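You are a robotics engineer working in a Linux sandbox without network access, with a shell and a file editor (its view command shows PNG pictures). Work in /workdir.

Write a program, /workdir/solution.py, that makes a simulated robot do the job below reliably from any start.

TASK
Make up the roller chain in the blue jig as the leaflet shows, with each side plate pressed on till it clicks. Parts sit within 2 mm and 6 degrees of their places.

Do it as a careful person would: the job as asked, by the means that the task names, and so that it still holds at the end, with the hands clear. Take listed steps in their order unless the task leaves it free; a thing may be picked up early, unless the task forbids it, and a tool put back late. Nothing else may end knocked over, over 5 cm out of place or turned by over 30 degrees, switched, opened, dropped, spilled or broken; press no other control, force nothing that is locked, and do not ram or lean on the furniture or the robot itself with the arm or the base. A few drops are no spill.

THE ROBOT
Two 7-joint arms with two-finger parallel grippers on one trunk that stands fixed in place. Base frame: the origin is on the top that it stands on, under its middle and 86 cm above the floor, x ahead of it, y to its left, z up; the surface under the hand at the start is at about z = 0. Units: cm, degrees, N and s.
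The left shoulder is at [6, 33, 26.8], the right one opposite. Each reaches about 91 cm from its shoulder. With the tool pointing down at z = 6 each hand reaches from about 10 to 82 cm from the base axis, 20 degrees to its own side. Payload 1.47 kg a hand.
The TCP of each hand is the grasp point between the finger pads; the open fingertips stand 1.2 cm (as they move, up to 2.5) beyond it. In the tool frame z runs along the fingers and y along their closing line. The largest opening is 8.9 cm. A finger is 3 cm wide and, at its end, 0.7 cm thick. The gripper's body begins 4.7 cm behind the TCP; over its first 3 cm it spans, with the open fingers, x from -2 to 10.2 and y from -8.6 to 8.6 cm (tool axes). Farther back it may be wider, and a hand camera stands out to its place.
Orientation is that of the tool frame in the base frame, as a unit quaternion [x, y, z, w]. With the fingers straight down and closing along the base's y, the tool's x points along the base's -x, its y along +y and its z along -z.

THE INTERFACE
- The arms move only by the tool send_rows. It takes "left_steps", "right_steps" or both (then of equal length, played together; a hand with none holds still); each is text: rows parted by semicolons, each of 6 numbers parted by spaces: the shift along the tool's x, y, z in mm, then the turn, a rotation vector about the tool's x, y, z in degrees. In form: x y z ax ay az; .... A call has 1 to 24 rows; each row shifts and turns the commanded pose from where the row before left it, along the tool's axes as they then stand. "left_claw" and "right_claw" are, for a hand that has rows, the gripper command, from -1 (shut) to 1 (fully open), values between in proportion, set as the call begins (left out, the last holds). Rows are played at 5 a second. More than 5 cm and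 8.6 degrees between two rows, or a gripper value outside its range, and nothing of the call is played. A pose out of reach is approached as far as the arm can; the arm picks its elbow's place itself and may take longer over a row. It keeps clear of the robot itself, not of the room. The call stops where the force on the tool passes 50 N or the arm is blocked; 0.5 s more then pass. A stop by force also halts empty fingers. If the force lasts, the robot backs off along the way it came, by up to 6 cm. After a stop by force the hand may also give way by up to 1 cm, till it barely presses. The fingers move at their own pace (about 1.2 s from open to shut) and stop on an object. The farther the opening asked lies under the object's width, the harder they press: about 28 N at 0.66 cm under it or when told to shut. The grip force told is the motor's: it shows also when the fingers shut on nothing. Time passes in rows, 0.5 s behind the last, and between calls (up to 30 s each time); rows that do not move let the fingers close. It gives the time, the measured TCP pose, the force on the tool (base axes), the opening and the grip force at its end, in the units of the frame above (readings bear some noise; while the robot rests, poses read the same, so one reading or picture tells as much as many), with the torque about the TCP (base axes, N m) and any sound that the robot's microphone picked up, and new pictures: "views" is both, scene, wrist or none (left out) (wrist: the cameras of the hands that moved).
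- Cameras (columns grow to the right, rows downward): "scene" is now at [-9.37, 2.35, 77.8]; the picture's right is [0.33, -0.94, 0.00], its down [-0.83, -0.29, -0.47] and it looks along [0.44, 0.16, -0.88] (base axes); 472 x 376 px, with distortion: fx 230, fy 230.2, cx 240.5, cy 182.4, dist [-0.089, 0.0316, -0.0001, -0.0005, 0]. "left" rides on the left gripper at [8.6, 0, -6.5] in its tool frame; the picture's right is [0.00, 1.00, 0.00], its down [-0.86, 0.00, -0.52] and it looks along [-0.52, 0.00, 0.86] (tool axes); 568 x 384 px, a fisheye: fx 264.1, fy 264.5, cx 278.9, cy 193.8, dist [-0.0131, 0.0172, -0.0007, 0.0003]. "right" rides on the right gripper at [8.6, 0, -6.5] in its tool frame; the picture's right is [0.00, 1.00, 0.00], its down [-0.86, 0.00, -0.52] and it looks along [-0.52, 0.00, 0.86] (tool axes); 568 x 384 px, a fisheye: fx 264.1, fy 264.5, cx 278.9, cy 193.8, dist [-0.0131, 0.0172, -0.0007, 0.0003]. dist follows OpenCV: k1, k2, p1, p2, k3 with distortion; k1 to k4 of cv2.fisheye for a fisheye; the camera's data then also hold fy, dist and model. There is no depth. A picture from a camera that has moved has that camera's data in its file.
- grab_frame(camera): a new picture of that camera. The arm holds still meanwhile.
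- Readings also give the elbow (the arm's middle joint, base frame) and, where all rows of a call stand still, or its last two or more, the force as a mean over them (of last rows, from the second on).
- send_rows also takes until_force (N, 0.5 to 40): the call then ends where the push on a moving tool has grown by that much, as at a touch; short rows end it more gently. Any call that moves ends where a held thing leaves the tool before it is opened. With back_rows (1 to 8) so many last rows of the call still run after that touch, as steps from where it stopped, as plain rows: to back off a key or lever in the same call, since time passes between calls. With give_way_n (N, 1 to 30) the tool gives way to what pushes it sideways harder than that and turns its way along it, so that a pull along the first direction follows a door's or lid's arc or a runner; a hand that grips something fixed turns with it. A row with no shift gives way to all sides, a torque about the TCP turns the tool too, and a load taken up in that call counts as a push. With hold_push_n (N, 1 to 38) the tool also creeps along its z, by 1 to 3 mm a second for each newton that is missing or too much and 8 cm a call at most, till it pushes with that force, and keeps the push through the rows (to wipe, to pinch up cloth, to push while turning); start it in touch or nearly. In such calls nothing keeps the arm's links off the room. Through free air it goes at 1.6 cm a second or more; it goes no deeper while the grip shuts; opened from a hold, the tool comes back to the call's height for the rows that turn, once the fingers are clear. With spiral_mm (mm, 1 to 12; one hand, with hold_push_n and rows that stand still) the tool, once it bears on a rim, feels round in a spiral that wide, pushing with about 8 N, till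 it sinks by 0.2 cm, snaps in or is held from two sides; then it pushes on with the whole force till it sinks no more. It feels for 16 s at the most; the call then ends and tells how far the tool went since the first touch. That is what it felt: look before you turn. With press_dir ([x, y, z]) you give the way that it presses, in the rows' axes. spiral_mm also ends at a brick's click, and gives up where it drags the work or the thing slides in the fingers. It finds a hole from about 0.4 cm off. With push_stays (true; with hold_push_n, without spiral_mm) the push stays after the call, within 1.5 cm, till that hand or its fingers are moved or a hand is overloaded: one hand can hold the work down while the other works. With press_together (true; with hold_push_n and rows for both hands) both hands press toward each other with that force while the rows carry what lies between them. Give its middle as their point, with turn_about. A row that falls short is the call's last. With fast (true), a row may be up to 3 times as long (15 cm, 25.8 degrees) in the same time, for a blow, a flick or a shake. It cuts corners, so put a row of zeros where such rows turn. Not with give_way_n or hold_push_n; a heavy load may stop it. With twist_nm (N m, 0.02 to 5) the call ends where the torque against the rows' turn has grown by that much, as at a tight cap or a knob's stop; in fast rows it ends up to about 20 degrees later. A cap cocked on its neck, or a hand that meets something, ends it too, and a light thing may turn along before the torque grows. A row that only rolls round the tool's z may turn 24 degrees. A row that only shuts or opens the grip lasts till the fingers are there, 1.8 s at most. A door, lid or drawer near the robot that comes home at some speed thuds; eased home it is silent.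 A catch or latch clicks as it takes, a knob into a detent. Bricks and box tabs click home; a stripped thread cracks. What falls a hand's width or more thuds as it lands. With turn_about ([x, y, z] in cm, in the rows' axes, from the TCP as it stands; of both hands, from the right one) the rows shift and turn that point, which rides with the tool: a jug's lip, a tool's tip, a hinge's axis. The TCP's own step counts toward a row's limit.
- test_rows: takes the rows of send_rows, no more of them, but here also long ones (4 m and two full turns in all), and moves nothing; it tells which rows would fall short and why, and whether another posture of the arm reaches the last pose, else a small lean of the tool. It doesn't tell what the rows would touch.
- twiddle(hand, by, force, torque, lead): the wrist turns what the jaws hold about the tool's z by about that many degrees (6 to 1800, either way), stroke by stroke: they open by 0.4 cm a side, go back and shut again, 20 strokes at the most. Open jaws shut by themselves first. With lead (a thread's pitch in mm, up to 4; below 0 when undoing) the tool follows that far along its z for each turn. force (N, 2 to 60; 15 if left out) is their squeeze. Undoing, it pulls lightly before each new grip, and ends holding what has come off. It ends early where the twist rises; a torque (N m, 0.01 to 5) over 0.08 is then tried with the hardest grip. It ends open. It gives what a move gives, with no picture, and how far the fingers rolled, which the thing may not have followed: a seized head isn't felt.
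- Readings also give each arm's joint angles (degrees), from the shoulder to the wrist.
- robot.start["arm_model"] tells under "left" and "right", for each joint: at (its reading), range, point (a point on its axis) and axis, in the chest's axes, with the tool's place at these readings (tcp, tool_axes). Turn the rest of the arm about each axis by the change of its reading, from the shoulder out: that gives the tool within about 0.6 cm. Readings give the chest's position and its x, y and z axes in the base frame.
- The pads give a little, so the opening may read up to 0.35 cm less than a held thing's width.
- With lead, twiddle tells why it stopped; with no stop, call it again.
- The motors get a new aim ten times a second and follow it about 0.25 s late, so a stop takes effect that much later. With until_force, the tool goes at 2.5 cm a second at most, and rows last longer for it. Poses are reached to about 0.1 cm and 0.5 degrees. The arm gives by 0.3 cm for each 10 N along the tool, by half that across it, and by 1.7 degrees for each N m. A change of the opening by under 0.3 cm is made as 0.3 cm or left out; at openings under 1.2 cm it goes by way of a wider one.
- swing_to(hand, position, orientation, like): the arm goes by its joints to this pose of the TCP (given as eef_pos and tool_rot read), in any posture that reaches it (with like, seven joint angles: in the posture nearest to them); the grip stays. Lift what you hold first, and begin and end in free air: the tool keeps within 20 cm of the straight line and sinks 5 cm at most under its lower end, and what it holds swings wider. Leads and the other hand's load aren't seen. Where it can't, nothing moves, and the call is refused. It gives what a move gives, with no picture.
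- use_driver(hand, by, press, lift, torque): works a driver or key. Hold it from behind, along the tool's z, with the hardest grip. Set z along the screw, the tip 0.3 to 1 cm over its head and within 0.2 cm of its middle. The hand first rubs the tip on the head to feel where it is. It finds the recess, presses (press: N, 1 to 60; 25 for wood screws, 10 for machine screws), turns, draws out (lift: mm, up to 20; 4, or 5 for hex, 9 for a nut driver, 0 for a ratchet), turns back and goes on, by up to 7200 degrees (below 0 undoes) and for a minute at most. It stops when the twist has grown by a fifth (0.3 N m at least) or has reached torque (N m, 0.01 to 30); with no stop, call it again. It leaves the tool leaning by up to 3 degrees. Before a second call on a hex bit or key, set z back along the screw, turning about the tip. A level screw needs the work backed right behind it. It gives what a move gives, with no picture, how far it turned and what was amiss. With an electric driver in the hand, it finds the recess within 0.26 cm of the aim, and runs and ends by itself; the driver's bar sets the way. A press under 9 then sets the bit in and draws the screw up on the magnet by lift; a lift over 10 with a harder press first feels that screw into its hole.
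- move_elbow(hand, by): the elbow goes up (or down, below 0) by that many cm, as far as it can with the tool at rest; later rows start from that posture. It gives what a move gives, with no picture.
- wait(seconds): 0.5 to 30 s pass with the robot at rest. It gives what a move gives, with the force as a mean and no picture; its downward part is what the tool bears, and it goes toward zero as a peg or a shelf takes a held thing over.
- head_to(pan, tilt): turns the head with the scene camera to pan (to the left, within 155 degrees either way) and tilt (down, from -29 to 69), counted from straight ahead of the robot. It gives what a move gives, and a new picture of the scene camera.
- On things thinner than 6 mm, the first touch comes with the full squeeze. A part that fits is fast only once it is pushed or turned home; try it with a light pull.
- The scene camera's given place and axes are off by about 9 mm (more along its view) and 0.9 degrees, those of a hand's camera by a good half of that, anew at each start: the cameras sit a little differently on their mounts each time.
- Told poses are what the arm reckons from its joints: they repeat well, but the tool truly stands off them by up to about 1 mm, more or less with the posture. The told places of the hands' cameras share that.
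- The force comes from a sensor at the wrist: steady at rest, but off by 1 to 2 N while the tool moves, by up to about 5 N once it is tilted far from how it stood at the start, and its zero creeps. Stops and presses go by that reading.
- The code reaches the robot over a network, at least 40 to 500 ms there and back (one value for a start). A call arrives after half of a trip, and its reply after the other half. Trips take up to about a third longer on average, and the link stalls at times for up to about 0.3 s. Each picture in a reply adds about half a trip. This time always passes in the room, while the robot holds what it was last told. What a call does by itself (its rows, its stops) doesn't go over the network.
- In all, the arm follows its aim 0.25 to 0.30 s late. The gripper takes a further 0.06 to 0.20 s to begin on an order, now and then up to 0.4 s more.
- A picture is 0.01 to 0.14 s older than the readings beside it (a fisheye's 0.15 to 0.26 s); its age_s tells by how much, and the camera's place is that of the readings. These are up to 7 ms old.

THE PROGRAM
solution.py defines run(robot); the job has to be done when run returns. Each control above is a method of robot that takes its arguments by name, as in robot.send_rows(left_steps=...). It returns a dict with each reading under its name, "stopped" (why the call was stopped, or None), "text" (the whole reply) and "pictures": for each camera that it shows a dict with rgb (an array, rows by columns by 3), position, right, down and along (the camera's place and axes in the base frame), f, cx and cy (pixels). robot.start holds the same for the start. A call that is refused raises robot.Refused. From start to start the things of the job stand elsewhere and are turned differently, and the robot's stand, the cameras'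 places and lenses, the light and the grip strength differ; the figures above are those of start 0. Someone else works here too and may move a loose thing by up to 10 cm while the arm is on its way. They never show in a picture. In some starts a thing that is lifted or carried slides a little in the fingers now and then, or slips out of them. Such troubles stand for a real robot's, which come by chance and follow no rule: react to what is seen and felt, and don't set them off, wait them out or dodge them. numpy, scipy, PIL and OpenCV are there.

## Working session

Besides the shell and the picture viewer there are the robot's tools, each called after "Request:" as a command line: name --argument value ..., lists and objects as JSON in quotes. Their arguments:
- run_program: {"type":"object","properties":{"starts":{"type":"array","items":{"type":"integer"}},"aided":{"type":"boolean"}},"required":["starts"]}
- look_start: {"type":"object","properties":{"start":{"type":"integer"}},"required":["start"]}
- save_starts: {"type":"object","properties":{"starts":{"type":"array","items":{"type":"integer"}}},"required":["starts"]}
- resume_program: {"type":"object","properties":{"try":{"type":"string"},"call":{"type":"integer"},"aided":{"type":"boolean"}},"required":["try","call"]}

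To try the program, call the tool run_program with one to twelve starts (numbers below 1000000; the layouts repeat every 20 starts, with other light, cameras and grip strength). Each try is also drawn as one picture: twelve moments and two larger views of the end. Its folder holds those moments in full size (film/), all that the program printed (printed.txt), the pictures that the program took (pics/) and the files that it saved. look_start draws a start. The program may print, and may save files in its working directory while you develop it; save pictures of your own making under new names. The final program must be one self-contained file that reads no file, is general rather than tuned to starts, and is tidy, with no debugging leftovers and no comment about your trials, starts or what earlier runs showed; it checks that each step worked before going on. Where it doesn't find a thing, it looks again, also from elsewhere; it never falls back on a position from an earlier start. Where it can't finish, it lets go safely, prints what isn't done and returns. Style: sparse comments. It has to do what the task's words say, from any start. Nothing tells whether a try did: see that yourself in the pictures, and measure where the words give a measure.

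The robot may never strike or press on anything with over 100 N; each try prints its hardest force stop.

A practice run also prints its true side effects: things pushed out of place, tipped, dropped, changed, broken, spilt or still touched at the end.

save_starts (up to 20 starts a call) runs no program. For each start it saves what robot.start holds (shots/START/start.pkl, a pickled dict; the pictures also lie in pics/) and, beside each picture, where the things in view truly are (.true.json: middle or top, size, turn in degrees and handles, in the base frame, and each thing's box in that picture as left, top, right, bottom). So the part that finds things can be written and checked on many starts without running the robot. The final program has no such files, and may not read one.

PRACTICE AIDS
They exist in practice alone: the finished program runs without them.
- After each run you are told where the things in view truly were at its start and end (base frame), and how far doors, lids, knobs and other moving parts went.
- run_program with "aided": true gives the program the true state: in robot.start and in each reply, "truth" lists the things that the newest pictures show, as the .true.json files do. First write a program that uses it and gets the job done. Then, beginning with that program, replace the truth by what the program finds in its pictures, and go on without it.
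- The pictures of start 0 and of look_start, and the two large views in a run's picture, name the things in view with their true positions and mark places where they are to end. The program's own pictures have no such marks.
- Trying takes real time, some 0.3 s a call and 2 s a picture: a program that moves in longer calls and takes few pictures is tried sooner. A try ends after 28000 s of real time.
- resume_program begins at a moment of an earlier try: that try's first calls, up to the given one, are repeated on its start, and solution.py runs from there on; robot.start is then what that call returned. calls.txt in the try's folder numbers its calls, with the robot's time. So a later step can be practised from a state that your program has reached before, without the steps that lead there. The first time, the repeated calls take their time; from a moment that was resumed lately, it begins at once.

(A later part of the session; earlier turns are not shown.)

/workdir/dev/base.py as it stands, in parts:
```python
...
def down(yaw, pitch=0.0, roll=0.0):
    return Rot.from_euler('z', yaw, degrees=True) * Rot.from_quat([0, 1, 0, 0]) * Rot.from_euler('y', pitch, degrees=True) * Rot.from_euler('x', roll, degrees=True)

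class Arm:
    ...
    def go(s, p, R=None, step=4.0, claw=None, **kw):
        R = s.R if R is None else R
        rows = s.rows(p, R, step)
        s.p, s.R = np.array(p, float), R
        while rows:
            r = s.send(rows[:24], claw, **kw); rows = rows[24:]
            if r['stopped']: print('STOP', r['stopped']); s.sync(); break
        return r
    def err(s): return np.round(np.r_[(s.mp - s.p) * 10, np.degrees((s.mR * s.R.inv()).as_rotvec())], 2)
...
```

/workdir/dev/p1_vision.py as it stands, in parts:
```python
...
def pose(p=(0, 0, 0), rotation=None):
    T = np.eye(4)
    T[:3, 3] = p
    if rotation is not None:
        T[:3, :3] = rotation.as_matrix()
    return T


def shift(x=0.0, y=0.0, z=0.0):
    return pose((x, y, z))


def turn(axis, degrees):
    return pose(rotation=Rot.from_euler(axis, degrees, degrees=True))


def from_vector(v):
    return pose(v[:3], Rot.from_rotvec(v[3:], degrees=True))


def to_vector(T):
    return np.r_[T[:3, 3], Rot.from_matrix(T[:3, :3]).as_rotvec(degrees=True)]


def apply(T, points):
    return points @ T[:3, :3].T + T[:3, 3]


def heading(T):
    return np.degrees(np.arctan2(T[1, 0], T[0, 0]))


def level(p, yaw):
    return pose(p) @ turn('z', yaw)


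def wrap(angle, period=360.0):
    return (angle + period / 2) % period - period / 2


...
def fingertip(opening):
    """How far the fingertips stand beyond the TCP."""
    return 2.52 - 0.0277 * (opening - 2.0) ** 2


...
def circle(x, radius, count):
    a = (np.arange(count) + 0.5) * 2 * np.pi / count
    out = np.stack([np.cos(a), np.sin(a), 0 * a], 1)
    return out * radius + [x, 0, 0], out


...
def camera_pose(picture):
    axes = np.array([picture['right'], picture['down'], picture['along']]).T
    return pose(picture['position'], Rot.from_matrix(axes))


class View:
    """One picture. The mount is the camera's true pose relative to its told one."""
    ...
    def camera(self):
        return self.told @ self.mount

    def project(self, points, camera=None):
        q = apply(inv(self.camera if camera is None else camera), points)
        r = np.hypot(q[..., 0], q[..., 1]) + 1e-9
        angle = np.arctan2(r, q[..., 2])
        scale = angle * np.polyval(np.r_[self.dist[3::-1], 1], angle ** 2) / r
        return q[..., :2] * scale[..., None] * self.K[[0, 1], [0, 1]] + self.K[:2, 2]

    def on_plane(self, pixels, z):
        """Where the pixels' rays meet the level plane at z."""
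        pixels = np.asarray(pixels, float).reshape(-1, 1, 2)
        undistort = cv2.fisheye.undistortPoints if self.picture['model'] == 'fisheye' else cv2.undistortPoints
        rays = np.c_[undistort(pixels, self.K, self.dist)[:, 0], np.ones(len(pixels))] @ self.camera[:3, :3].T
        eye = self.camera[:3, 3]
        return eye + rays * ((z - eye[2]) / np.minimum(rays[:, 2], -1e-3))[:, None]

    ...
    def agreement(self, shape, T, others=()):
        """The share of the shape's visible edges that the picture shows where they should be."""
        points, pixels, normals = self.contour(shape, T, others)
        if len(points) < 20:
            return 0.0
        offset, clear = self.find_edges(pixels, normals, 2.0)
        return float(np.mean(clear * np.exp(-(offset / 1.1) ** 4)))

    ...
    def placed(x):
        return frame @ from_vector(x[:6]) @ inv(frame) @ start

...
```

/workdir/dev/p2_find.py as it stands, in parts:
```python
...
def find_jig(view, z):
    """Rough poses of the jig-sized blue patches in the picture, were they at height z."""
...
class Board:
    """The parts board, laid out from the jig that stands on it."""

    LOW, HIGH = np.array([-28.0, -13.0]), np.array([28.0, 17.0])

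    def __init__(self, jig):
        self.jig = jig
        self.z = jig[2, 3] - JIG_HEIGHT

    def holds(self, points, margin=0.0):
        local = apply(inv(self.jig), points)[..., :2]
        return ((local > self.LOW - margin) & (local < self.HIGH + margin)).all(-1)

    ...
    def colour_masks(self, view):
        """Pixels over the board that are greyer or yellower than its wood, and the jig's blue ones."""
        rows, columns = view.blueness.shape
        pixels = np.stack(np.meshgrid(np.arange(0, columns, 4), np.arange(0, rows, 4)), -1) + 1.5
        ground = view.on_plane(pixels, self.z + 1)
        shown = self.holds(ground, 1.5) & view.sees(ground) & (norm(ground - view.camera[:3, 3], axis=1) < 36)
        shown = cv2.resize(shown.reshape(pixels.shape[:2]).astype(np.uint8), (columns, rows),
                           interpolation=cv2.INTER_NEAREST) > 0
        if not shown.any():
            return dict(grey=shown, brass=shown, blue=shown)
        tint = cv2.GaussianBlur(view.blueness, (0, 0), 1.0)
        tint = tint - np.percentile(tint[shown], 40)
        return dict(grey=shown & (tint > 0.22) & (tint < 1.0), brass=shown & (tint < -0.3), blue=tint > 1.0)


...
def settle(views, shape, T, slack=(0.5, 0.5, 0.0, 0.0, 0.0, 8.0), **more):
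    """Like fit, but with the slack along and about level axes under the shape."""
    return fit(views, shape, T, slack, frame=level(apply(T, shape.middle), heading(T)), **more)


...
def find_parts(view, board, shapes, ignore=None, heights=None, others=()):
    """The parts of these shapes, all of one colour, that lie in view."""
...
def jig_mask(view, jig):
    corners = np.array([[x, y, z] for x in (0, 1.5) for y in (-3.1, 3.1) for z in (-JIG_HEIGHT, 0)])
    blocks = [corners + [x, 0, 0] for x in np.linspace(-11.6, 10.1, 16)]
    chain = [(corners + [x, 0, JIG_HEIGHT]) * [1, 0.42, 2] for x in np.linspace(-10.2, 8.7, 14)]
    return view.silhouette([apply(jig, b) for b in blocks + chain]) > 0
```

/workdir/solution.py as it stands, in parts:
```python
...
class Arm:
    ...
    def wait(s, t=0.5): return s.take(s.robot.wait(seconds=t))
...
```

View /workdir/pics/m.png

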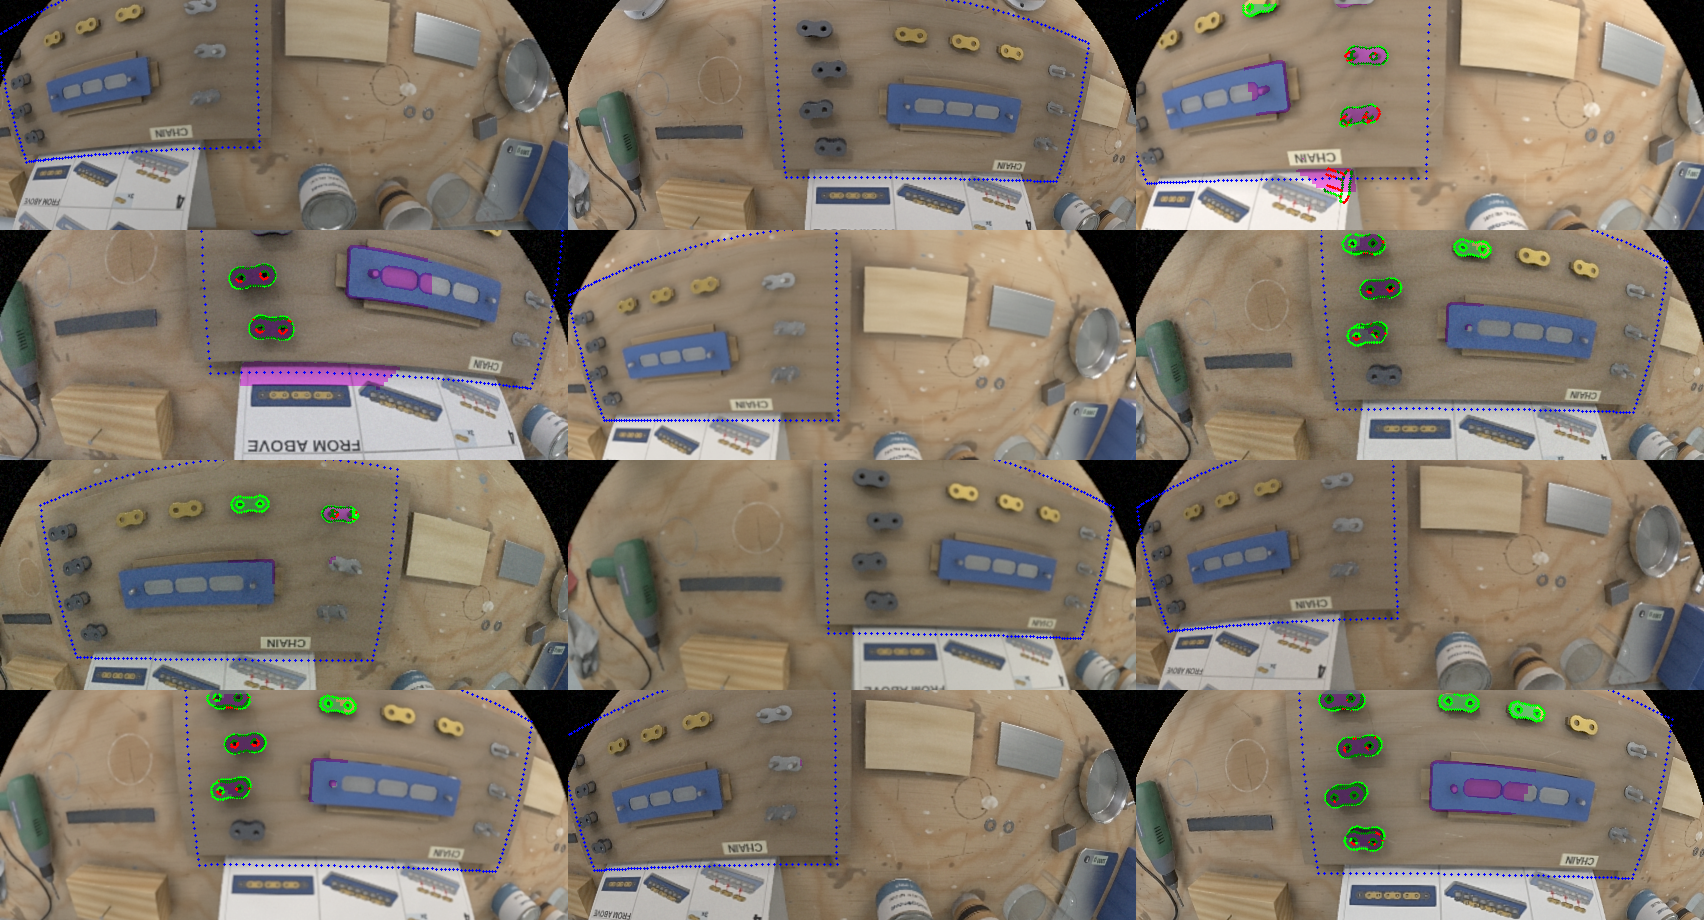

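```bash
cd /workdir; df -h . | tail -1; python3 - <<'E'
s=open('/workdir/dev/p2_find.py').read()
s=s.replace("np.array([-28.0, -13.0]), np.array([28.0, 17.0])","np.array([-30.0, -12.0]), np.array([30.0, 16.0])")
s=s.replace("self.holds(ground, 1.5)","self.holds(ground, -0.3)")
s=s.replace("ground = view.on_plane(pixels, self.z + 1)","ground = view.on_plane(pixels, self.z)")
open('/workdir/dev/p2_find.py','w').write(s)
E
cat > dev/p3_arm.py <<'E'


# ---------------------------------------------------------------- arms

class Trouble(Exception):
    pass


class Dropped(Trouble):
    pass


FINGERS_DOWN = turn('x', 180)
STILL = np.zeros(6)


def raised(T, height):
    return shift(z=height) @ T


def tool_at(p, yaw):
    """Fingers down, the camera's side towards yaw."""
    return level(p, yaw) @ FINGERS_DOWN


class Arm:
    def __init__(self, robot, side):
        self.robot, self.side = robot, side
        self.mount = np.eye(4)
        self.calibrated = False
        self.read(robot.start)
        self.camera = inv(self.T) @ camera_pose(robot.start['pictures'][side])
        self.shoulder = np.array(robot.start['arm_model'][side]['point'][0])

    def read(self, reply):
        self.reply = reply
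        self.T = pose(reply[self.side + '_eef_pos'], Rot.from_quat(reply[self.side + '_tool_rot']))
        self.opening = reply[self.side + '_grip_width']
        self.force = np.array(reply[self.side + '_contact_force'])

    def steps(self, rows):
        return {self.side + '_steps': '; '.join(' '.join('%.3f' % v for v in np.r_[r[:3] * 10, r[3:]]) for r in rows)}

    def send(self, rows, opening=None, **options):
        """Play the rows; returns why they were stopped, if they were."""
        if opening is not None:
            options[self.side + '_claw'] = float(np.clip(opening / 4.45 - 1, -1, 1))
        for k in range(0, len(rows), 24):
            self.read(self.robot.send_rows(**self.steps(rows[k:k + 24]), **options))
            log_reply(self)  #D
            if self.reply['stopped']:
                if 'left the tool' in self.reply['stopped']:
                    raise Dropped('a part slipped out of the fingers')
                return self.reply['stopped']
        return None

    def rows_through(self, goals, step=3.5, start=None):
        rows, here = [], self.T if start is None else start
        for goal in goals:
            travel, spin = goal[:3, 3] - here[:3, 3], to_vector(inv(here) @ goal)[3:]
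            count = int(max(1, np.ceil(norm(travel) / step), np.ceil(norm(spin) / 8)))
            last = here
            for share in np.arange(1, count + 1) / count:
                T = pose(travel * share) @ here @ from_vector(np.r_[0, 0, 0, spin * share])
                rows.append(to_vector(inv(last) @ T))
                last = T
            here = goal
        return rows

    def reaches(self, *goals):
        rows = self.rows_through(goals, step=15)
        return 'every row is in reach' in self.robot.test_rows(**self.steps(rows[:24]))['text']

    def move(self, *goals, step=3.5, settle=0, **options):
        """Go through the poses in straight lines; returns whether the last was reached."""
        stopped = self.send(self.rows_through(goals, step) + [STILL] * settle, **options)
        off = to_vector(inv(goals[-1]) @ self.T)
        return not stopped and norm(off[:3]) < 0.5 and norm(off[3:]) < 2

    def travel(self, goal, clear, **options):
        """Go up to the height clear, across, and down to the goal."""
        height = max(clear, min(self.T[2, 3], goal[2, 3]))
        ends = [raised(T, height - T[2, 3]) for T in (self.T, goal) if T[2, 3] < height - 0.05]
        return self.move(*ends, goal, **options)

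    def descend(self, depth, force, step=0.125, offset=STILL[:3]):
        """Feel straight down; returns whether something was touched."""
        count = int(np.ceil(depth / step))
        row = np.r_[self.T[:3, :3].T @ (-UP * depth / count), 0, 0, 0]
        return bool(self.send([row] * count, until_force=force))

    def rise(self, height, step=1.5):
        self.move(raised(self.T, height), step=step)

    def grip(self, opening):
        self.send([STILL], opening=opening)

    def look(self):
        self.read(self.robot.wait(seconds=0.5))
        picture = self.robot.grab_frame(camera=self.side)['pictures'][self.side]
        view = View(picture, self.mount, camera_pose(picture) @ inv(self.camera), self.opening)
        log_view(self, view)  #D
        return view
E
cat > dev/p4_job.py <<'E'


# ---------------------------------------------------------------- the job

STEPS = ([(PIN_LINK, k * PITCH) for k in (-2, 0, 2)] + [(ROLLER_LINK, k * PITCH) for k in (-3, -1, 1, 3)]
         + [(SIDE_PLATE, k * PITCH) for k in (-2, 0, 2)])
SEAT = {PIN_LINK: -THICK, ROLLER_LINK: 0.0, SIDE_PLATE: ROLLER_HEIGHT}
ENTRY = {PIN_LINK: THICK, ROLLER_LINK: PIN_LENGTH - THICK, SIDE_PLATE: PIN_LENGTH - THICK - ROLLER_HEIGHT}
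FINGERTIPS_AT = {PIN_LINK: 0.8, ROLLER_LINK: 0.12, SIDE_PLATE: -0.2}


class Job:
    def __init__(self, robot):
        self.robot = robot
        self.arms = [Arm(robot, 'left'), Arm(robot, 'right')]
        self.arm = None
        self.jig = None
        self.loose = []
        self.placed = {}

    @property
    def board(self):
        return Board(self.jig)

    @property
    def clear(self):
        """The TCP height at which empty fingers pass over everything on the board."""
        return self.jig[2, 3] + PIN_LENGTH + 3.2

    def things(self, but=None):
        return [(JIG, self.jig)] + [(shape, self.jig @ T) for (shape, x), T in self.placed.items()
                                    if (shape, x) != but]

    def over_jig(self, x, y, z, yaw=0.0):
        return tool_at(apply(self.jig, np.array([x, y, z])), heading(self.jig) + yaw)

    def locate_jig(self):
        views = [View(p) for p in self.robot.start['pictures'].values()]
        found = [f for view in views for f in find_jig(view, 4.0)]
        if not found:
            raise Trouble('the jig was not found')
        votes = [sum(0.5 - m for m, U in found if norm(U[:3, 3] - T[:3, 3]) < 5) - misfit for misfit, T in found]
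        self.jig = found[int(np.argmax(votes))][1]

    def park(self, arm):
        spot = tool_at(arm.shoulder * [1, 1, 0] + [26, 0, 30], 180)
        arm.travel(spot, self.clear + 5)

    def calibrate(self):
        arm = self.arm
        arm.travel(self.over_jig(-2, 0, 17), self.clear + 10, opening=8.9)
        view = arm.look()
        found = [T for _, T in find_jig(view, self.jig[2, 3]) if norm(T[:3, 3] - self.jig[:3, 3]) < 12]
        if not found:
            raise Trouble('the jig was not found')
        fits = [fit([view], JIG, found[0], [2, 2, 2, 1, 1, 3], reaches=(r, r, 5, 3, 2, 1.5)) for r in (6, 12)]
        T = max(fits, key=lambda T: view.agreement(JIG, T))
        self.jig = level(T[:3, 3], heading(T))
        views = [view]
        for goal in (self.over_jig(-5, 0, 6), self.over_jig(5, 0, 6), self.over_jig(0, 0, 8) @ turn('y', -20),
                     self.over_jig(0, 0, 6) @ turn('y', 25), self.over_jig(0, 0, 7.5, 90), self.over_jig(0, 0, 7.5, -90)):
            if abs(wrap(heading(goal) - heading(arm.T))) > 120:
                arm.move(self.over_jig(0, 0, 8))
            arm.move(goal)
            views.append(arm.look())
            self.jig = fit(views, JIG, self.jig, [1, 1, 1, 0, 0, 2], reaches=(12, 8, 5, 3, 2), calibrate=True)
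            arm.mount = views[0].mount
        self.jig = fit(views, JIG, self.jig, [1, 1, 1, 0, 0, 2], reaches=(2, 1.5, 1.5), calibrate=True)
        arm.mount = views[0].mount
        log('calibrated', self.jig, arm.mount, [v.agreement(JIG, self.jig) for v in views])  #D

    def survey(self):
        self.loose = []
        for x in (-20, 0, 20):
            self.arm.travel(self.over_jig(x, 2, 13), self.clear, opening=8.9)
            view = self.arm.look()
            for shapes in ([PIN_LINK, ROLLER_LINK], [SIDE_PLATE]):
                for part in find_parts(view, self.board, shapes, jig_mask(view, self.jig)):
                    same = [p for p in self.loose if norm((p.middle - part.middle)[:2]) < 2]
                    if all(p.score < part.score for p in same):
                        self.loose = [p for p in self.loose if p not in same] + [part]
        log('survey', *[(p.shape.name, p.middle, heading(p.T), p.tilt, p.score) for p in self.loose])  #D

    def facing(self, T):
        """The same pose of a part, its x turned to the side where the camera is to be."""
        return T if abs(wrap(heading(T) - heading(self.jig))) <= 90 else T @ turn('z', 180)

    def grasp(self, part):
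        height = FINGERTIPS_AT[part.shape] + fingertip(part.shape.width)
        return tool_at(part.T[:3, 3] + height * UP, heading(part.T))

    def pick(self, shape):
        arm = self.arm
        for attempt in range(6):
            parts = [p for p in self.loose if p.shape is shape and p.tilt < 10]
            if not parts:
                self.survey()
                continue
            part = min(parts, key=lambda p: norm(p.middle - self.jig[:3, 3]))
            self.loose.remove(part)
            part.T = self.facing(part.T)
            opening = shape.width + 1.5
            above = raised(self.grasp(part), 4.2) @ shift(-5)
            arm.travel(above, self.clear, opening=opening)
            top = arm.look()
            part.T = settle([top], shape, part.T, reaches=(10, 6, 3, 2, 1.5))
            if top.agreement(shape, part.T) < 0.55:
                log('gone', top.agreement(shape, part.T))  #D
                self.survey()
                continue
            arm.move(raised(self.grasp(part), 4.2), raised(self.grasp(part), 3.2), step=2.5)
            side = arm.look()
            rough = part.T
            part.T = settle([top, side], shape, part.T, (0.3, 0.3, 0.15, 0, 0, 3), reaches=(3, 2, 1.5, 1.5))
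            log('part', shape.name, rough, part.T, top.agreement(shape, part.T), side.agreement(shape, part.T))  #D
            if side.agreement(shape, part.T) < 0.55:
                self.survey()
                continue
            goal = self.grasp(part)
            if not arm.move(raised(goal, 0.8), step=0.4, until_force=5) or not arm.move(goal, step=0.2, until_force=5):
                arm.rise(4)
                self.survey()
                continue
            arm.grip(0)
            if abs(arm.opening - shape.width) > 0.25:
                arm.grip(opening)
                arm.rise(4)
                self.survey()
                continue
            view = arm.look()
            centred = tool_at([*view.tool[:2, 3], 0], heading(view.tool)) @ FINGERS_DOWN
            along = apply(inv(centred), part.T[:3, 3])
            start = centred @ shift(along[0], 0, along[2])
            T = settle([view], shape, start, (0.05, 0.1, 0, 0, 0, 0.4), reaches=(4, 2, 1.5, 1.5))
            log('gripped', inv(start) @ T, view.agreement(shape, T), inv(T) @ settle([view], shape, T, (.5, .5, .5, 0, 5, 3), reaches=(3, 2, 1.5)))  #D
            return inv(view.tool) @ T
        raise Trouble('no %s could be picked up' % shape.name)

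    def aim(self, shape, x, views, held):
        """Where the part is to sit, from the jig and the pins as the pictures show them."""
        others = self.things()[1:]
        jig = fit(views, JIG, self.jig, [0.3, 0.3, 0.3, 0.2, 0.2, 0.5], others, reaches=(4, 2, 1.5, 1.5))
        log('jig', inv(self.jig) @ jig, [v.agreement(JIG, jig, others) for v in views])  #D
        self.jig = jig
        tips = []
        for end in ENDS:
            tip = np.array([x + end, 0, 0])
            for key in self.placed:
                if key[0] is PIN_LINK and shape is not PIN_LINK and abs(key[1] - tip[0]) < PITCH:
                    T = fit(views[:1], PIN_LINK, jig @ self.placed[key], [0.04, 0.04, 0, 0, 0, 1], self.things(key),
                            reaches=(3, 2, 1.5))
                    tip = apply(inv(jig) @ T, np.array([tip[0] - key[1], 0, 0]))
            tips.append(tip * [1, 1, 0])
        run = tips[1] - tips[0]
        local = level((tips[0] + tips[1]) / 2 + SEAT[shape] * UP, np.degrees(np.arctan2(run[1], run[0])))
        log('aim', local, run[0])  #D
        return jig @ local

    def place(self, shape, x, held):
        arm = self.arm
        seat = self.jig @ shift(x, 0, SEAT[shape])
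        lift = PIN_LENGTH - THICK + 0.9 - SEAT[shape]

        def tool_for(T):
            tool = T @ inv(held)
            yaw = heading(tool)
            upright = tool_at((0, 0, 0), yaw)
            return tool_at(T[:3, 3] - apply(upright, held[:3, 3]), yaw)

        hover = raised(tool_for(seat), lift)
        arm.rise(1.0, step=0.5)
        arm.travel(hover @ shift(-5), hover[2, 3], step=2.5)
        first = arm.look()
        arm.move(hover, step=2.5)
        second = arm.look()
        for view in (first, second):  #D
            T0 = view.tool @ held  #D
            T = settle([view], shape, T0, (0.2, 0.1, 0, 0, 0, 0.4), reaches=(4, 2, 1.5, 1.5))  #D
            log('held', view.agreement(shape, T0), inv(T0) @ T, view.agreement(shape, T), inv(T0) @ settle([view], shape, T, (.5, .5, .5, 0, 5, 3), reaches=(3, 2, 1.5)))  #D
        seat = self.aim(shape, x, [first, second], held)
        ring = 0.06 if shape is PIN_LINK else 0.1
        tries = [(0, 0)] + [(r * ring * np.cos(a), r * ring * np.sin(a)) for r in (1, 2)
                            for a in np.radians([0, 180, 90, 270, 45, 225, 135, 315])]
        for dx, dy in tries:
            goal = tool_for(seat @ shift(dx, dy))
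            for gap in (0.6, 0.35, 0.15):
                arm.move(raised(goal, ENTRY[shape] + gap), step=1.0, settle=1)
            log('lined up', (arm.T[:3, 3] - goal[:3, 3]), heading(arm.T) - heading(goal))  #D
            arm.descend(ENTRY[shape] + 0.6, 4 if shape is PIN_LINK else 8, 0.08 if shape is PIN_LINK else 0.125)
            short = arm.T[2, 3] - goal[2, 3]
            log('INSERT', shape.name, dx, dy, arm.T[:3, 3] - goal[:3, 3], arm.force)  #D
            if short < (0.16 if shape is PIN_LINK else 0.4):
                break
            arm.rise(ENTRY[shape] + 0.8 - short, step=0.5)
        else:
            raise Trouble('a %s would not go into its place' % shape.name)
        arm.grip(shape.width + 1.2)
        arm.move(raised(arm.T, self.clear - arm.T[2, 3]), step=1.5)
        arm.move(self.over_jig(x - 3, 0, PIN_LENGTH + 3.2), opening=6)
        view = arm.look()
        T = fit([view], shape, seat, [0.1, 0.1, 0.1, 0, 0, 2], self.things(), reaches=(4, 2, 1.5))
        log('placed', inv(self.jig) @ T, view.agreement(shape, T, self.things()))  #D
        self.placed[shape, x] = inv(self.jig) @ seat

    def press(self, x):
        arm = self.arm
        top = ROLLER_HEIGHT + THICK + fingertip(0)
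        arm.move(self.over_jig(x, 0, PIN_LENGTH + 3.2, -90), opening=0)
        for gap in (0.9, 0.6):
            arm.move(self.over_jig(x, 0, top + gap, -90), step=1.0, settle=1)
        arm.descend(1.0, 4)
        goal = self.over_jig(x, 0, top, -90)
        log('touch', arm.T[:3, 3] - goal[:3, 3])  #D
        for k in range(20):
            arm.send([np.array([0, 0, 0.1, 0, 0, 0])])
            log('PRESS', arm.T[:3, 3] - goal[:3, 3], arm.force, arm.opening)  #D
            if 'click' in arm.reply['text'] or arm.force[2] > 42:
                break
        arm.send([np.array([0, 0, -1.0, 0, 0, 0])] * 3)
        arm.move(self.over_jig(x - 3, 0, PIN_LENGTH + 3.2), opening=6)
        view = arm.look()

    def work(self):
        self.locate_jig()
        self.arm, idle = sorted(self.arms, key=lambda a: norm((a.shoulder - self.jig[:3, 3])[:2]))
        self.park(idle)
        self.calibrate()
        self.survey()
        for shape, x in STEPS:
            for attempt in range(3):
                try:
                    self.place(shape, x, self.pick(shape))
                    break
                except Dropped:
                    log('DROPPED')  #D
                    self.arm.look()
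                    self.arm.grip(8.9)
                    self.survey()
            if shape is SIDE_PLATE:
                self.press(x)
        self.arm.rise(10, step=3)


def run(robot):
    job = Job(robot)
    try:
        job.work()
    except Trouble as trouble:
        print('Not done:', trouble)
E
cat > dev/p0_debug.py <<'E'
import json as _json, sys as _sys, time as _time  #D
_log = open('log.txt', 'w'); _views = open('views.jsonl', 'w'); _count = [0, 0]  #D
def _fmt(a):  #D
    if isinstance(a, np.ndarray) and a.shape == (4, 4): a = to_vector(a)  #D
    if isinstance(a, (np.ndarray, list, tuple)): return '[' + ' '.join(_fmt(b) for b in a) + ']'  #D
    return '%.2f' % a if isinstance(a, (float, np.floating)) else str(a)  #D
def log(*a): print(*[_fmt(b) for b in a], file=_log, flush=True)  #D
def log_reply(arm):  #D
    r = arm.reply; _count[1] = r['t']  #D
    extra = [l for l in r['text'].split('\n') if not l.startswith(('t:', 'left_', 'right_', 'chest', 'head pan', 'left joints', 'right joints')) and 'changed by as much' not in l]  #D
    if extra: log('  NOTE t=%.1f' % r['t'], _sys._getframe(2).f_code.co_name, arm.T[:3, 3], ' | '.join(extra)[:200])  #D
def log_view(arm, view):  #D
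    log('  view', _count[0], 't=%.1f' % arm.reply['t'], _sys._getframe(2).f_code.co_name, 'w', arm.opening); _count[0] += 1  #D
    print(_json.dumps(dict(tool=view.tool.tolist(), opening=view.opening, mount=view.mount.tolist(), by=_sys._getframe(2).f_code.co_name)), file=_views, flush=True)  #D
E
cat > dev/build.sh <<'E'
cd /workdir
if [ "$1" = final ]; then cat dev/p[1-9]_*.py | grep -v '#D$' > solution.py; else cat dev/p[1-9]_*.py dev/p0_debug.py > solution.py; fi
python3 -m py_compile solution.py && wc -l solution.py
E
sh dev/build.sh
```

```text
/dev/vda        252G  1.5G   80G   2% /
899 solution.py
```

Request:
run_program --starts '[4]'

```text
start 4: the program ran to its end; ended at 483 s after 322 calls; force stops 0; side effects: none; picture: runs/005_start4/film.png
truly, at the start (base frame, cm): pin link middle [40.8, 41.0, 4.9], turned -86.0 degrees; pin link middle [33.8, 42.2, 4.9], turned -96.0 degrees; pin link middle [26.8, 41.0, 4.9], turned -87.0 degrees; roller link middle [43.3, 1.0, 4.4], turned -93.0 degrees; roller link middle [37.3, -1.0, 4.4], turned -85.0 degrees; roller link middle [31.3, 1.0, 4.4], turned -88.0 degrees; roller link middle [25.3, -1.0, 4.4], turned -95.0 degrees; side plate middle [25.8, 29.5, 4.2], turned -90.0 degrees; side plate middle [25.8, 21.0, 4.2], turned -90.0 degrees; side plate middle [25.8, 12.5, 4.2], turned -90.0 degrees; bottom second sixteen-drawer parts cabinet drawer middle [61.3, 49.9, 38.9], slid to 0.0 (shut 0.0, open 12.5); bottom left sixteen-drawer parts cabinet drawer middle [61.3, 59.6, 38.9], slid to 0.0 (shut 0.0, open 12.5); bottom third sixteen-drawer parts cabinet drawer middle [61.3, 40.2, 38.9], slid to 0.0 (shut 0.0, open 12.5); bottom right sixteen-drawer parts cabinet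 drawer middle [61.3, 30.5, 38.9], slid to 0.0 (shut 0.0, open 12.5); paint can lid middle [58.0, 60.0, 9.8], turned -90.0 degrees; chain jig middle [36.3, 21.0, 4.8], turned -90.0 degrees
truly, at the end (base frame, cm): pin link middle [36.3, 16.0, 6.1], turned -90.0 degrees; pin link middle [36.3, 21.0, 6.1], turned -90.0 degrees; pin link middle [36.3, 26.1, 6.1], turned -89.0 degrees; roller link middle [36.3, 18.5, 5.9], turned -89.0 degrees; roller link middle [36.3, 23.6, 5.9], turned -91.0 degrees; roller link middle [36.3, 13.4, 5.9], turned -90.0 degrees; roller link middle [36.3, 28.7, 5.9], turned -90.0 degrees; side plate middle [25.8, 29.5, 4.2], turned -90.0 degrees; side plate middle [25.8, 21.0, 4.2], turned -90.0 degrees; side plate middle [25.8, 12.5, 4.2], turned -90.0 degrees; chain jig middle [36.3, 21.0, 4.8], turned -90.0 degrees; chain parts board middle [34.3, 21.0, 2.0], turned -90.0 degrees; plywood sample middle [30.0, 61.0, 0.6], turned 90.0 degrees; corded drill middle [39.1, -50.1, 3.1], turned -180.0 degrees; burred steel strip middle [41.0, -25.0, 0.3], turned 86.0 degrees; drill trigger middle [37.1, -48.4, 2.3], slid to -0.0 (shut 0.0, open 0.8)
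truly, parts that move: bottom second sixteen-drawer parts cabinet drawer slides from 0 (shut) to 125 (open) mm: 0 at the start, 0 to 0 on the way, 0 at the end; bottom left sixteen-drawer parts cabinet drawer slides from 0 (shut) to 125 (open) mm: 0 at the start, 0 to 0 on the way, 0 at the end; bottom third sixteen-drawer parts cabinet drawer slides from 0 (shut) to 125 (open) mm: 0 at the start, 0 to 0 on the way, 0 at the end; bottom right sixteen-drawer parts cabinet drawer slides from 0 (shut) to 125 (open) mm: 0 at the start, 0 to 0 on the way, 0 at the end; nail slides from 0 (shut) to 36 (open) mm: 0 at the start, 0 to 0 on the way, 0 at the end; drill chuck turns from 0 (shut) to 360 (open) degrees: 0 at the start, 0 to 0 on the way, 0 at the end; drill trigger slides from 0 (shut) to 8 (open) mm: -0 at the start, -0 to -0 on the way, -0 at the end
Not done: no side plate could be picked up
```

```bash
cd /workdir; grep -v "  view" $(ls -d runs/* | tail -1)/log.txt | cut -c1-200 | head -120
```

```text
calibrated [36.24 21.01 4.80 0.00 0.00 90.05] [-0.04 0.22 -0.44 -0.26 -0.14 0.59] [0.99 0.98 0.92 0.94 0.94 0.89 0.83]
survey [roller link [43.23 1.04 4.41] 87.68 0.00 0.88] [roller link [25.24 -0.97 4.41] 85.37 0.00 0.86] [roller link [37.23 -0.97 4.41] 95.20 0.00 0.88] [roller link [31.23 1.02 4.41] 92.18 0.00 0.87]
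part pin link [40.76 41.02 3.30 0.00 0.00 93.52] [40.76 41.02 3.27 0.00 0.00 93.64] 0.79 0.77
gripped [-0.05 -0.00 0.00 0.00 -0.00 0.22] 0.62 [0.03 -0.00 0.01 -0.00 -0.66 0.32]
held 0.60 [-0.01 0.04 0.00 -0.00 -0.00 0.00] 0.65 [0.01 0.05 0.00 0.00 -0.59 -0.34]
held 0.62 [-0.02 0.01 0.00 0.00 0.00 0.11] 0.65 [0.02 0.02 0.02 0.01 -0.60 0.89]
jig [0.00 -0.01 -0.04 -0.00 -0.02 -0.13] [0.91 0.81]
aim [-5.08 0.00 -0.32 0.00 0.00 0.00] 2.54
lined up [0.03 0.00 0.54] 0.15
INSERT pin link 0 0 [0.02 0.00 0.06] [0.40 0.20 -0.20]
placed [-5.08 0.00 -0.35 0.00 -0.00 -0.60] 0.74
part pin link [33.75 42.19 3.30 0.00 0.00 84.18] [33.76 42.19 3.26 0.00 0.00 83.98] 0.84 0.86
gripped [0.01 0.04 0.00 0.00 -0.00 0.01] 0.69 [0.04 0.01 0.03 0.00 -0.55 0.08]
held 0.68 [-0.00 -0.01 0.00 -0.00 -0.00 -0.03] 0.69 [0.03 -0.01 0.02 -0.00 -0.79 -0.30]
held 0.68 [0.00 0.00 -0.00 -0.00 -0.00 -0.06] 0.68 [0.04 0.02 0.03 -0.00 -0.71 -0.96]
jig [-0.00 -0.01 0.02 0.01 0.05 0.15] [0.82 0.79]
aim [0.00 0.00 -0.32 0.00 0.00 0.00] 2.54
lined up [0.01 0.05 0.50] 0.03
INSERT pin link 0 0 [0.09 0.04 0.32] [-0.30 0.00 -0.20]
lined up [-0.01 0.02 0.50] 0.03
INSERT pin link 0.06 0.00 [0.06 0.01 0.32] [-0.40 0.30 0.00]
lined up [0.01 -0.04 0.55] 0.11
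INSERT pin link -0.06 0.00 [0.04 -0.04 0.32] [0.00 0.00 -0.30]
lined up [-0.00 0.00 0.45] 0.11
INSERT pin link 0.00 0.06 [0.02 0.01 -0.01] [-0.20 0.00 0.10]
placed [-0.03 0.02 -0.36 0.00 0.00 0.58] 0.73
part pin link [26.75 41.01 3.30 0.00 0.00 93.15] [26.75 41.01 3.27 0.00 0.00 92.97] 0.82 0.83
gripped [-0.02 0.06 0.00 0.00 0.00 -0.08] 0.66 [0.03 0.00 0.01 0.00 -0.93 0.01]
held 0.65 [-0.00 0.01 0.00 0.00 0.00 -0.13] 0.71 [0.05 0.02 0.01 0.00 -0.92 -0.38]
held 0.67 [-0.00 0.02 0.00 0.00 0.00 -0.15] 0.75 [0.03 0.02 0.01 0.00 -0.77 -0.37]
jig [-0.02 0.02 0.03 0.05 0.02 -0.03] [0.81 0.75]
aim [5.08 0.00 -0.32 0.00 0.00 0.00] 2.54
lined up [-0.02 0.02 0.52] 0.04
INSERT pin link 0 0 [0.05 0.00 0.32] [-0.40 -0.10 0.30]
lined up [0.06 -0.06 0.43] 0.04
INSERT pin link 0.06 0.00 [0.09 -0.06 0.31] [-0.70 -0.20 -0.10]
lined up [-0.00 0.02 0.52] 0.04
INSERT pin link -0.06 0.00 [-0.05 -0.01 0.00] [0.10 -0.10 0.40]
placed [5.04 0.01 -0.35 0.00 0.00 0.23] 0.79
part roller link [31.26 1.01 3.30 0.00 0.00 92.08] [31.26 0.99 3.27 0.00 0.00 92.17] 0.85 0.89
gripped [-0.01 0.01 0.00 0.00 -0.00 0.15] 0.77 [-0.06 0.00 -0.05 -0.00 0.21 0.13]
held 0.70 [-0.01 0.00 -0.00 -0.00 -0.00 0.19] 0.71 [-0.07 0.00 -0.06 -0.00 0.36 0.40]
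held 0.68 [-0.01 0.00 -0.00 -0.00 -0.00 0.11] 0.70 [-0.06 0.01 -0.05 -0.00 0.19 0.28]
jig [0.01 0.01 -0.05 -0.03 -0.01 0.02] [0.84 0.68]
aim [-7.60 -0.00 0.00 0.00 0.00 -0.14] 2.57
lined up [0.03 -0.07 3.06] -0.17
INSERT roller link 0 0 [0.05 -0.03 0.07] [-0.30 -0.10 0.10]
placed [-7.65 -0.06 -0.04 0.00 0.00 -0.19] 0.80
part roller link [43.25 0.99 3.30 0.00 0.00 87.28] [43.25 0.97 3.22 0.00 0.00 87.27] 0.87 0.90
gripped [-0.03 0.02 0.00 0.00 0.00 -0.06] 0.69 [-0.01 0.00 -0.01 -0.00 0.13 -0.19]
held 0.63 [-0.01 -0.01 -0.00 0.00 0.00 -0.04] 0.63 [-0.17 0.00 -0.11 0.00 0.98 -0.03]
held 0.70 [-0.01 -0.00 0.00 -0.00 0.00 -0.10] 0.71 [-0.06 0.00 -0.04 -0.00 0.22 -0.39]
jig [0.01 -0.01 0.04 -0.01 -0.02 0.04] [0.78 0.73]
aim [-2.53 -0.02 0.00 0.00 0.00 1.19] 2.57
lined up [-0.06 -0.03 3.08] 0.11
INSERT roller link 0 0 [0.00 -0.05 -0.06] [-0.10 -0.20 0.50]
placed [-2.52 0.02 -0.07 -0.00 -0.00 1.03] 0.77
part roller link [37.25 -0.99 3.30 0.00 0.00 95.67] [37.26 -1.01 3.24 0.00 0.00 95.31] 0.90 0.87
gripped [-0.07 0.01 0.00 0.00 0.00 -0.14] 0.72 [-0.01 0.02 0.01 0.00 0.33 -1.06]
held 0.65 [-0.02 -0.00 -0.00 -0.00 0.00 -0.19] 0.65 [-0.00 0.00 0.01 -0.00 -0.14 -1.19]
held 0.63 [-0.02 -0.01 -0.00 -0.00 0.00 -0.11] 0.64 [-0.02 -0.00 0.00 -0.00 0.19 -0.73]
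jig [-0.01 -0.00 -0.03 0.00 -0.01 -0.07] [0.84 0.72]
aim [2.53 0.02 0.00 0.00 0.00 0.04] 2.52
lined up [-0.08 -0.02 3.10] 0.11
INSERT roller link 0 0 [0.02 -0.05 -0.03] [-0.20 -0.50 0.00]
placed [2.52 -0.03 -0.02 -0.00 0.00 -0.60] 0.83
part roller link [25.25 -0.98 3.30 0.00 0.00 85.03] [25.26 -1.00 3.23 0.00 0.00 85.32] 0.88 0.88
gripped [-0.02 0.01 0.00 0.00 -0.00 0.01] 0.76 [-0.04 0.00 -0.04 -0.00 0.20 -0.14]
held 0.62 [-0.01 -0.01 0.00 -0.00 -0.00 -0.06] 0.63 [-0.03 -0.01 -0.03 -0.00 0.06 -0.33]
held 0.65 [-0.01 -0.01 0.00 0.00 -0.00 -0.05] 0.65 [-0.04 -0.00 -0.03 0.00 0.19 -0.21]
jig [0.02 -0.01 0.02 -0.01 0.04 0.01] [0.84 0.55]
aim [7.62 0.00 0.00 0.00 0.00 -0.20] 2.55
lined up [-0.01 -0.08 3.09] 0.33
INSERT roller link 0 0 [0.01 -0.06 -0.02] [-0.20 -0.30 -0.10]
placed [7.61 -0.03 -0.03 0.00 0.00 0.15] 0.81
gone 0.54
survey [side plate [25.39 12.57 3.44] 89.87 0.00 0.96] [side plate [25.40 20.62 3.44] 90.68 0.00 0.94] [side plate [25.34 28.61 3.44] 90.17 0.00 0.93]
gone 0.52
survey [side plate [25.38 12.56 3.44] 90.05 0.00 0.96] [side plate [25.35 20.64 3.44] 90.56 0.00 0.95] [side plate [25.36 28.64 3.44] 90.40 0.00 0.95]
gone 0.41
survey [side plate [25.38 12.57 3.44] 89.81 0.00 0.96] [side plate [25.39 29.48 3.44] 89.90 0.00 0.93] [side plate [25.38 20.63 3.44] 90.54 0.00 0.94]
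gone 0.49
survey [side plate [25.38 12.56 3.44] 90.14 0.00 0.95] [side plate [25.40 20.62 3.44] 90.72 0.00 0.93] [side plate [25.34 28.64 3.44] 90.43 0.00 0.95]
gone 0.51
survey [side plate [25.39 12.58 3.44] 90.01 0.00 0.96] [side plate [25.38 29.51 3.44] 89.86 0.00 0.95] [side plate [25.38 20.66 3.44] 90.58 0.00 0.96]
gone 0.50
survey [side plate [25.34 12.56 3.44] 89.86 0.00 0.96] [side plate [25.38 29.50 3.44] 90.17 0.00 0.93] [side plate [25.38 20.63 3.44] 90.74 0.00 0.94]
```

```bash
cd /workdir; cat dev/base.py > solution.py; cat >> solution.py <<'E'

def run(robot):
    L, R = Arm(robot, 'left'), Arm(robot, 'right')
    f = open('log.txt', 'w')
    def log(*a): print(*a, file=f, flush=True)
    e = lambda: '(%d %d %d)' % tuple(np.round(L.err()[:3] * 10))
    R.go([30, -25, 30])
    L.go([36, 26, 20], down(-90))
    for k, (x, y) in enumerate([(36, 26), (36, 16), (31, 26), (36, 21)]):
        L.go([x + 3 * (-1) ** k, y + 4, 16]); L.go([x, y, 16]); s = [e()]
        for i in range(3): L.wait(); s.append(e())
        s.append('|')
        for i in range(8): L.go(L.p - [0, 0, 0.15]); s.append(e())
        s.append('|')
        for i in range(4): L.send([[0, 0, 1, 0, 0, 0]] * 6, until_force=5); L.p = L.p - [0, 0, .6]; s.append(e())
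        s.append('|')
        for i in range(5): L.go(L.p + [0.03, 0.03, -0.1]); s.append(e())
        log(' '.join(s))
E
```

```text
(no output)
```

Request:
run_program --starts '[6]'

```text
start 6: the program ran to its end; ended at 108 s after 90 calls; force stops 0; side effects: none; picture: runs/006_start6/film.png
truly, at the start (base frame, cm): pin link middle [40.8, 41.0, 4.9], turned -86.0 degrees; pin link middle [33.8, 42.2, 4.9], turned -96.0 degrees; pin link middle [26.8, 41.0, 4.9], turned -87.0 degrees; roller link middle [43.3, 1.0, 4.4], turned -93.0 degrees; roller link middle [37.3, -1.0, 4.4], turned -85.0 degrees; roller link middle [31.3, 1.0, 4.4], turned -88.0 degrees; roller link middle [25.3, -1.0, 4.4], turned -95.0 degrees; side plate middle [25.8, 29.5, 4.2], turned -90.0 degrees; side plate middle [25.8, 21.0, 4.2], turned -90.0 degrees; side plate middle [25.8, 12.5, 4.2], turned -90.0 degrees; nut middle [58.4, 41.8, 37.6], turned 102.0 degrees; bottom third sixteen-drawer parts cabinet drawer middle [61.3, 40.2, 38.9], slid to 0.0 (shut 0.0, open 12.5); bottom second sixteen-drawer parts cabinet drawer middle [61.3, 49.9, 38.9], slid to 0.0 (shut 0.0, open 12.5); chain jig middle [36.3, 21.0, 4.8], turned -90.0 degrees; bottom right sixteen-drawer parts cabinet drawer middle [61.3, 30.5, 38.9], slid to 0.0 (shut 0.0, open 12.5); chain leaflet middle [58.0, 18.0, 13.0], turned -90.0 degrees
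truly, at the end (base frame, cm): pin link middle [40.8, 41.0, 4.9], turned -86.0 degrees; pin link middle [33.8, 42.2, 4.9], turned -96.0 degrees; pin link middle [26.8, 41.0, 4.9], turned -87.0 degrees; roller link middle [43.3, 1.0, 4.4], turned -93.0 degrees; roller link middle [37.3, -1.0, 4.4], turned -85.0 degrees; roller link middle [31.3, 1.0, 4.4], turned -88.0 degrees; roller link middle [25.3, -1.0, 4.4], turned -95.0 degrees; side plate middle [25.8, 29.5, 4.2], turned -90.0 degrees; side plate middle [25.8, 21.0, 4.2], turned -90.0 degrees; side plate middle [25.8, 12.5, 4.2], turned -90.0 degrees; chain jig middle [36.3, 21.0, 4.8], turned -90.0 degrees; chain parts board middle [34.3, 21.0, 2.0], turned -90.0 degrees; chain leaflet middle [58.0, 18.0, 13.0], turned -90.0 degrees; burred steel strip middle [41.0, -25.0, 0.3], turned 86.0 degrees; nail middle [56.0, -25.0, 8.1], slid to 0.0 (shut 0.0, open 3.6); corded drill middle [39.1, -50.1, 3.1], turned -180.0 degrees
truly, parts that move: bottom third sixteen-drawer parts cabinet drawer slides from 0 (shut) to 125 (open) mm: 0 at the start, 0 to 0 on the way, 0 at the end; bottom second sixteen-drawer parts cabinet drawer slides from 0 (shut) to 125 (open) mm: 0 at the start, 0 to 0 on the way, 0 at the end; bottom right sixteen-drawer parts cabinet drawer slides from 0 (shut) to 125 (open) mm: 0 at the start, 0 to 0 on the way, 0 at the end; nail slides from 0 (shut) to 36 (open) mm: 0 at the start, 0 to 0 on the way, 0 at the end
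```

```bash
cd /workdir; cat $(ls -d runs/* | tail -1)/log.txt
```

```text
(-9 -9 -8) (-2 -6 -3) (-2 -5 -3) (-2 -5 -3) | (-3 -7 0) (-5 -7 6) (-3 -5 -1) (-2 -5 1) (-2 -6 -1) (-4 -6 -1) (-2 -6 6) (3 -5 -3) | (-4 -7 -1) (-3 -5 0) (0 -6 0) (-1 -4 2) | (-5 -6 -1) (-1 3 1) (-6 -3 2) (-5 -5 -1) (5 -4 -1)
(-2 -8 -3) (-4 -6 -2) (-4 -6 -2) (-4 -6 -2) | (-4 -5 2) (-5 -6 -1) (-8 -2 -1) (-7 -4 6) (-3 -5 -4) (-5 -5 0) (-6 -2 -4) (-8 -2 -1) | (-6 -7 -3) (-1 3 3) (-3 0 4) (-7 -6 -1) | (1 -3 1) (-3 -4 0) (-10 1 -3) (-2 1 -1) (-5 -2 -3)
(-7 -12 -3) (-2 -10 0) (-3 -9 0) (-3 -9 0) | (0 -8 1) (3 -8 7) (0 -8 3) (-2 2 7) (-12 -2 -2) (-4 0 1) (-4 -1 4) (-2 -1 -1) | (-3 -2 0) (-2 -2 4) (-5 -1 1) (0 -1 3) | (-4 -3 1) (-9 -5 -1) (1 -7 -1) (-7 1 1) (0 1 0)
(-10 -9 -2) (-1 -3 -2) (-1 -3 -2) (-1 -3 -2) | (0 -6 3) (-1 -4 -5) (-2 -5 0) (-1 -5 5) (-6 -4 -3) (-1 -7 2) (-4 -3 -3) (-5 -5 -1) | (1 -4 2) (-5 -8 4) (-5 -10 1) (-4 -8 2) | (0 -8 -2) (-3 0 0) (-8 -5 0) (-1 -6 -3) (-6 -5 -2)
```

```bash
cd /workdir; python3 - <<'E'
s=open('dev/p3_arm.py').read()
a=s.index("    def send(self"); b=s.index("    def reaches(")
s=s[:a]+'''    def send(self, rows, opening=None, **options):
        """Play the rows; returns why they were stopped, if they were."""
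        if opening is not None:
            options[self.side + '_claw'] = float(np.clip(opening / 4.45 - 1, -1, 1))
        before, stopped = self.aim, None
        while rows and not stopped:
            self.read(self.robot.send_rows(**self.steps(rows[:24]), **options))
            log_reply(self)  #D
            for row in rows[:24]:
                self.aim = self.aim @ from_vector(row)
            rows, stopped = rows[24:], self.reply['stopped']
        # The joints stick a little, so the commanded pose is reckoned from several readings.
        off = to_vector(inv(self.aim) @ self.T)
        if stopped or norm(self.force) < 3:
            fresh = stopped or norm(off[:3]) > 0.2 or norm(off[3:]) > 1 or norm((self.aim - before)[:3, 3]) > 6
            self.readings = 1 if fresh else min(self.readings + 1, 4)
            self.aim = self.aim @ from_vector(off / self.readings)
        if stopped and 'left the tool' in stopped:
            raise Dropped('a part slipped out of the fingers')
        return stopped

    def rows_through(self, goals, step=3.5):
        rows, here = [], self.aim
        for goal in goals:
            travel, spin = goal[:3, 3] - here[:3, 3], to_vector(inv(here) @ goal)[3:]
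            count = int(max(1, np.ceil(norm(travel) / step), np.ceil(norm(spin) / 8)))
            last = here
            for share in np.arange(1, count + 1) / count:
                T = pose(travel * share) @ here @ from_vector(np.r_[0, 0, 0, spin * share])
                rows.append(to_vector(inv(last) @ T))
                last = T
            here = goal
        return rows

'''+s[b:]
s=s.replace("        self.camera = inv(self.T)","        self.aim, self.readings = self.T, 1\n        self.camera = inv(self.T)")
s=s.replace("self.move(raised(self.T, height), step=step)","self.move(raised(self.aim, height), step=step)")
s=s.replace("def descend(self, depth, force, step=0.125, offset=STILL[:3]):","def descend(self, depth, force, step=0.125):")
open('dev/p3_arm.py','w').write(s)
s=open('dev/p4_job.py').read()
a=s.index("            above = raised(self.grasp(part), 4.2)"); b=s.index("            log('part'")
s=s[:a]+'''            above = raised(self.grasp(part), 4.6) @ shift(-5)
            arm.travel(above, self.clear, opening=opening)
            top = arm.look()
            near = np.zeros(top.blueness.shape, np.uint8)
            cv2.circle(near, tuple(int(v) for v in top.project(part.middle)), 90, 1, -1)
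            seen = [p for p in find_parts(top, self.board, [shape], jig_mask(top, self.jig) | (near == 0))
                    if p.tilt < 10 and norm((p.middle - part.middle)[:2]) < 2.5]
            if not seen:
                log('gone')  #D
                self.survey()
                continue
            part = seen[0]
            part.T = self.facing(part.T)
            arm.move(raised(self.grasp(part), 4.2), raised(self.grasp(part), 3.4), step=2.5)
            side = arm.look()
            rough = part.T
            fits = []
            for rise in (0, STAND_HEIGHT) if shape is SIDE_PLATE else (0,):
                ray = part.middle - top.camera[:3, 3]
                T = pose(ray * (self.board.z + rise - part.T[2, 3]) / ray[2]) @ part.T
                fits.append(settle([top, side], shape, T, (0.3, 0.3, 0.15, 0, 0, 3), reaches=(3, 2, 1.5, 1.5)))
            part.T = max(fits, key=lambda T: top.agreement(shape, T) + side.agreement(shape, T))
'''+s[b:]
s=s.replace('''            if short < (0.16''','''            if shape is PIN_LINK and 0.16 < short < 0.45:
                arm.send([STILL] * 2, hold_push_n=6, spiral_mm=2)
                short = arm.T[2, 3] - goal[2, 3]
                log('SPIRAL', arm.T[:3, 3] - goal[:3, 3], arm.force)  #D
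            if short < (0.16''')
s=s.replace("for gap in (0.6, 0.35, 0.15):","for gap in (0.65, 0.45, 0.3, 0.15):")
s=s.replace("arm.move(raised(arm.T, self.clear - arm.T[2, 3]), step=1.5)","arm.rise(self.clear - arm.T[2, 3])")
open('dev/p4_job.py','w').write(s)
E
sh dev/build.sh
```

```text
922 solution.py
```

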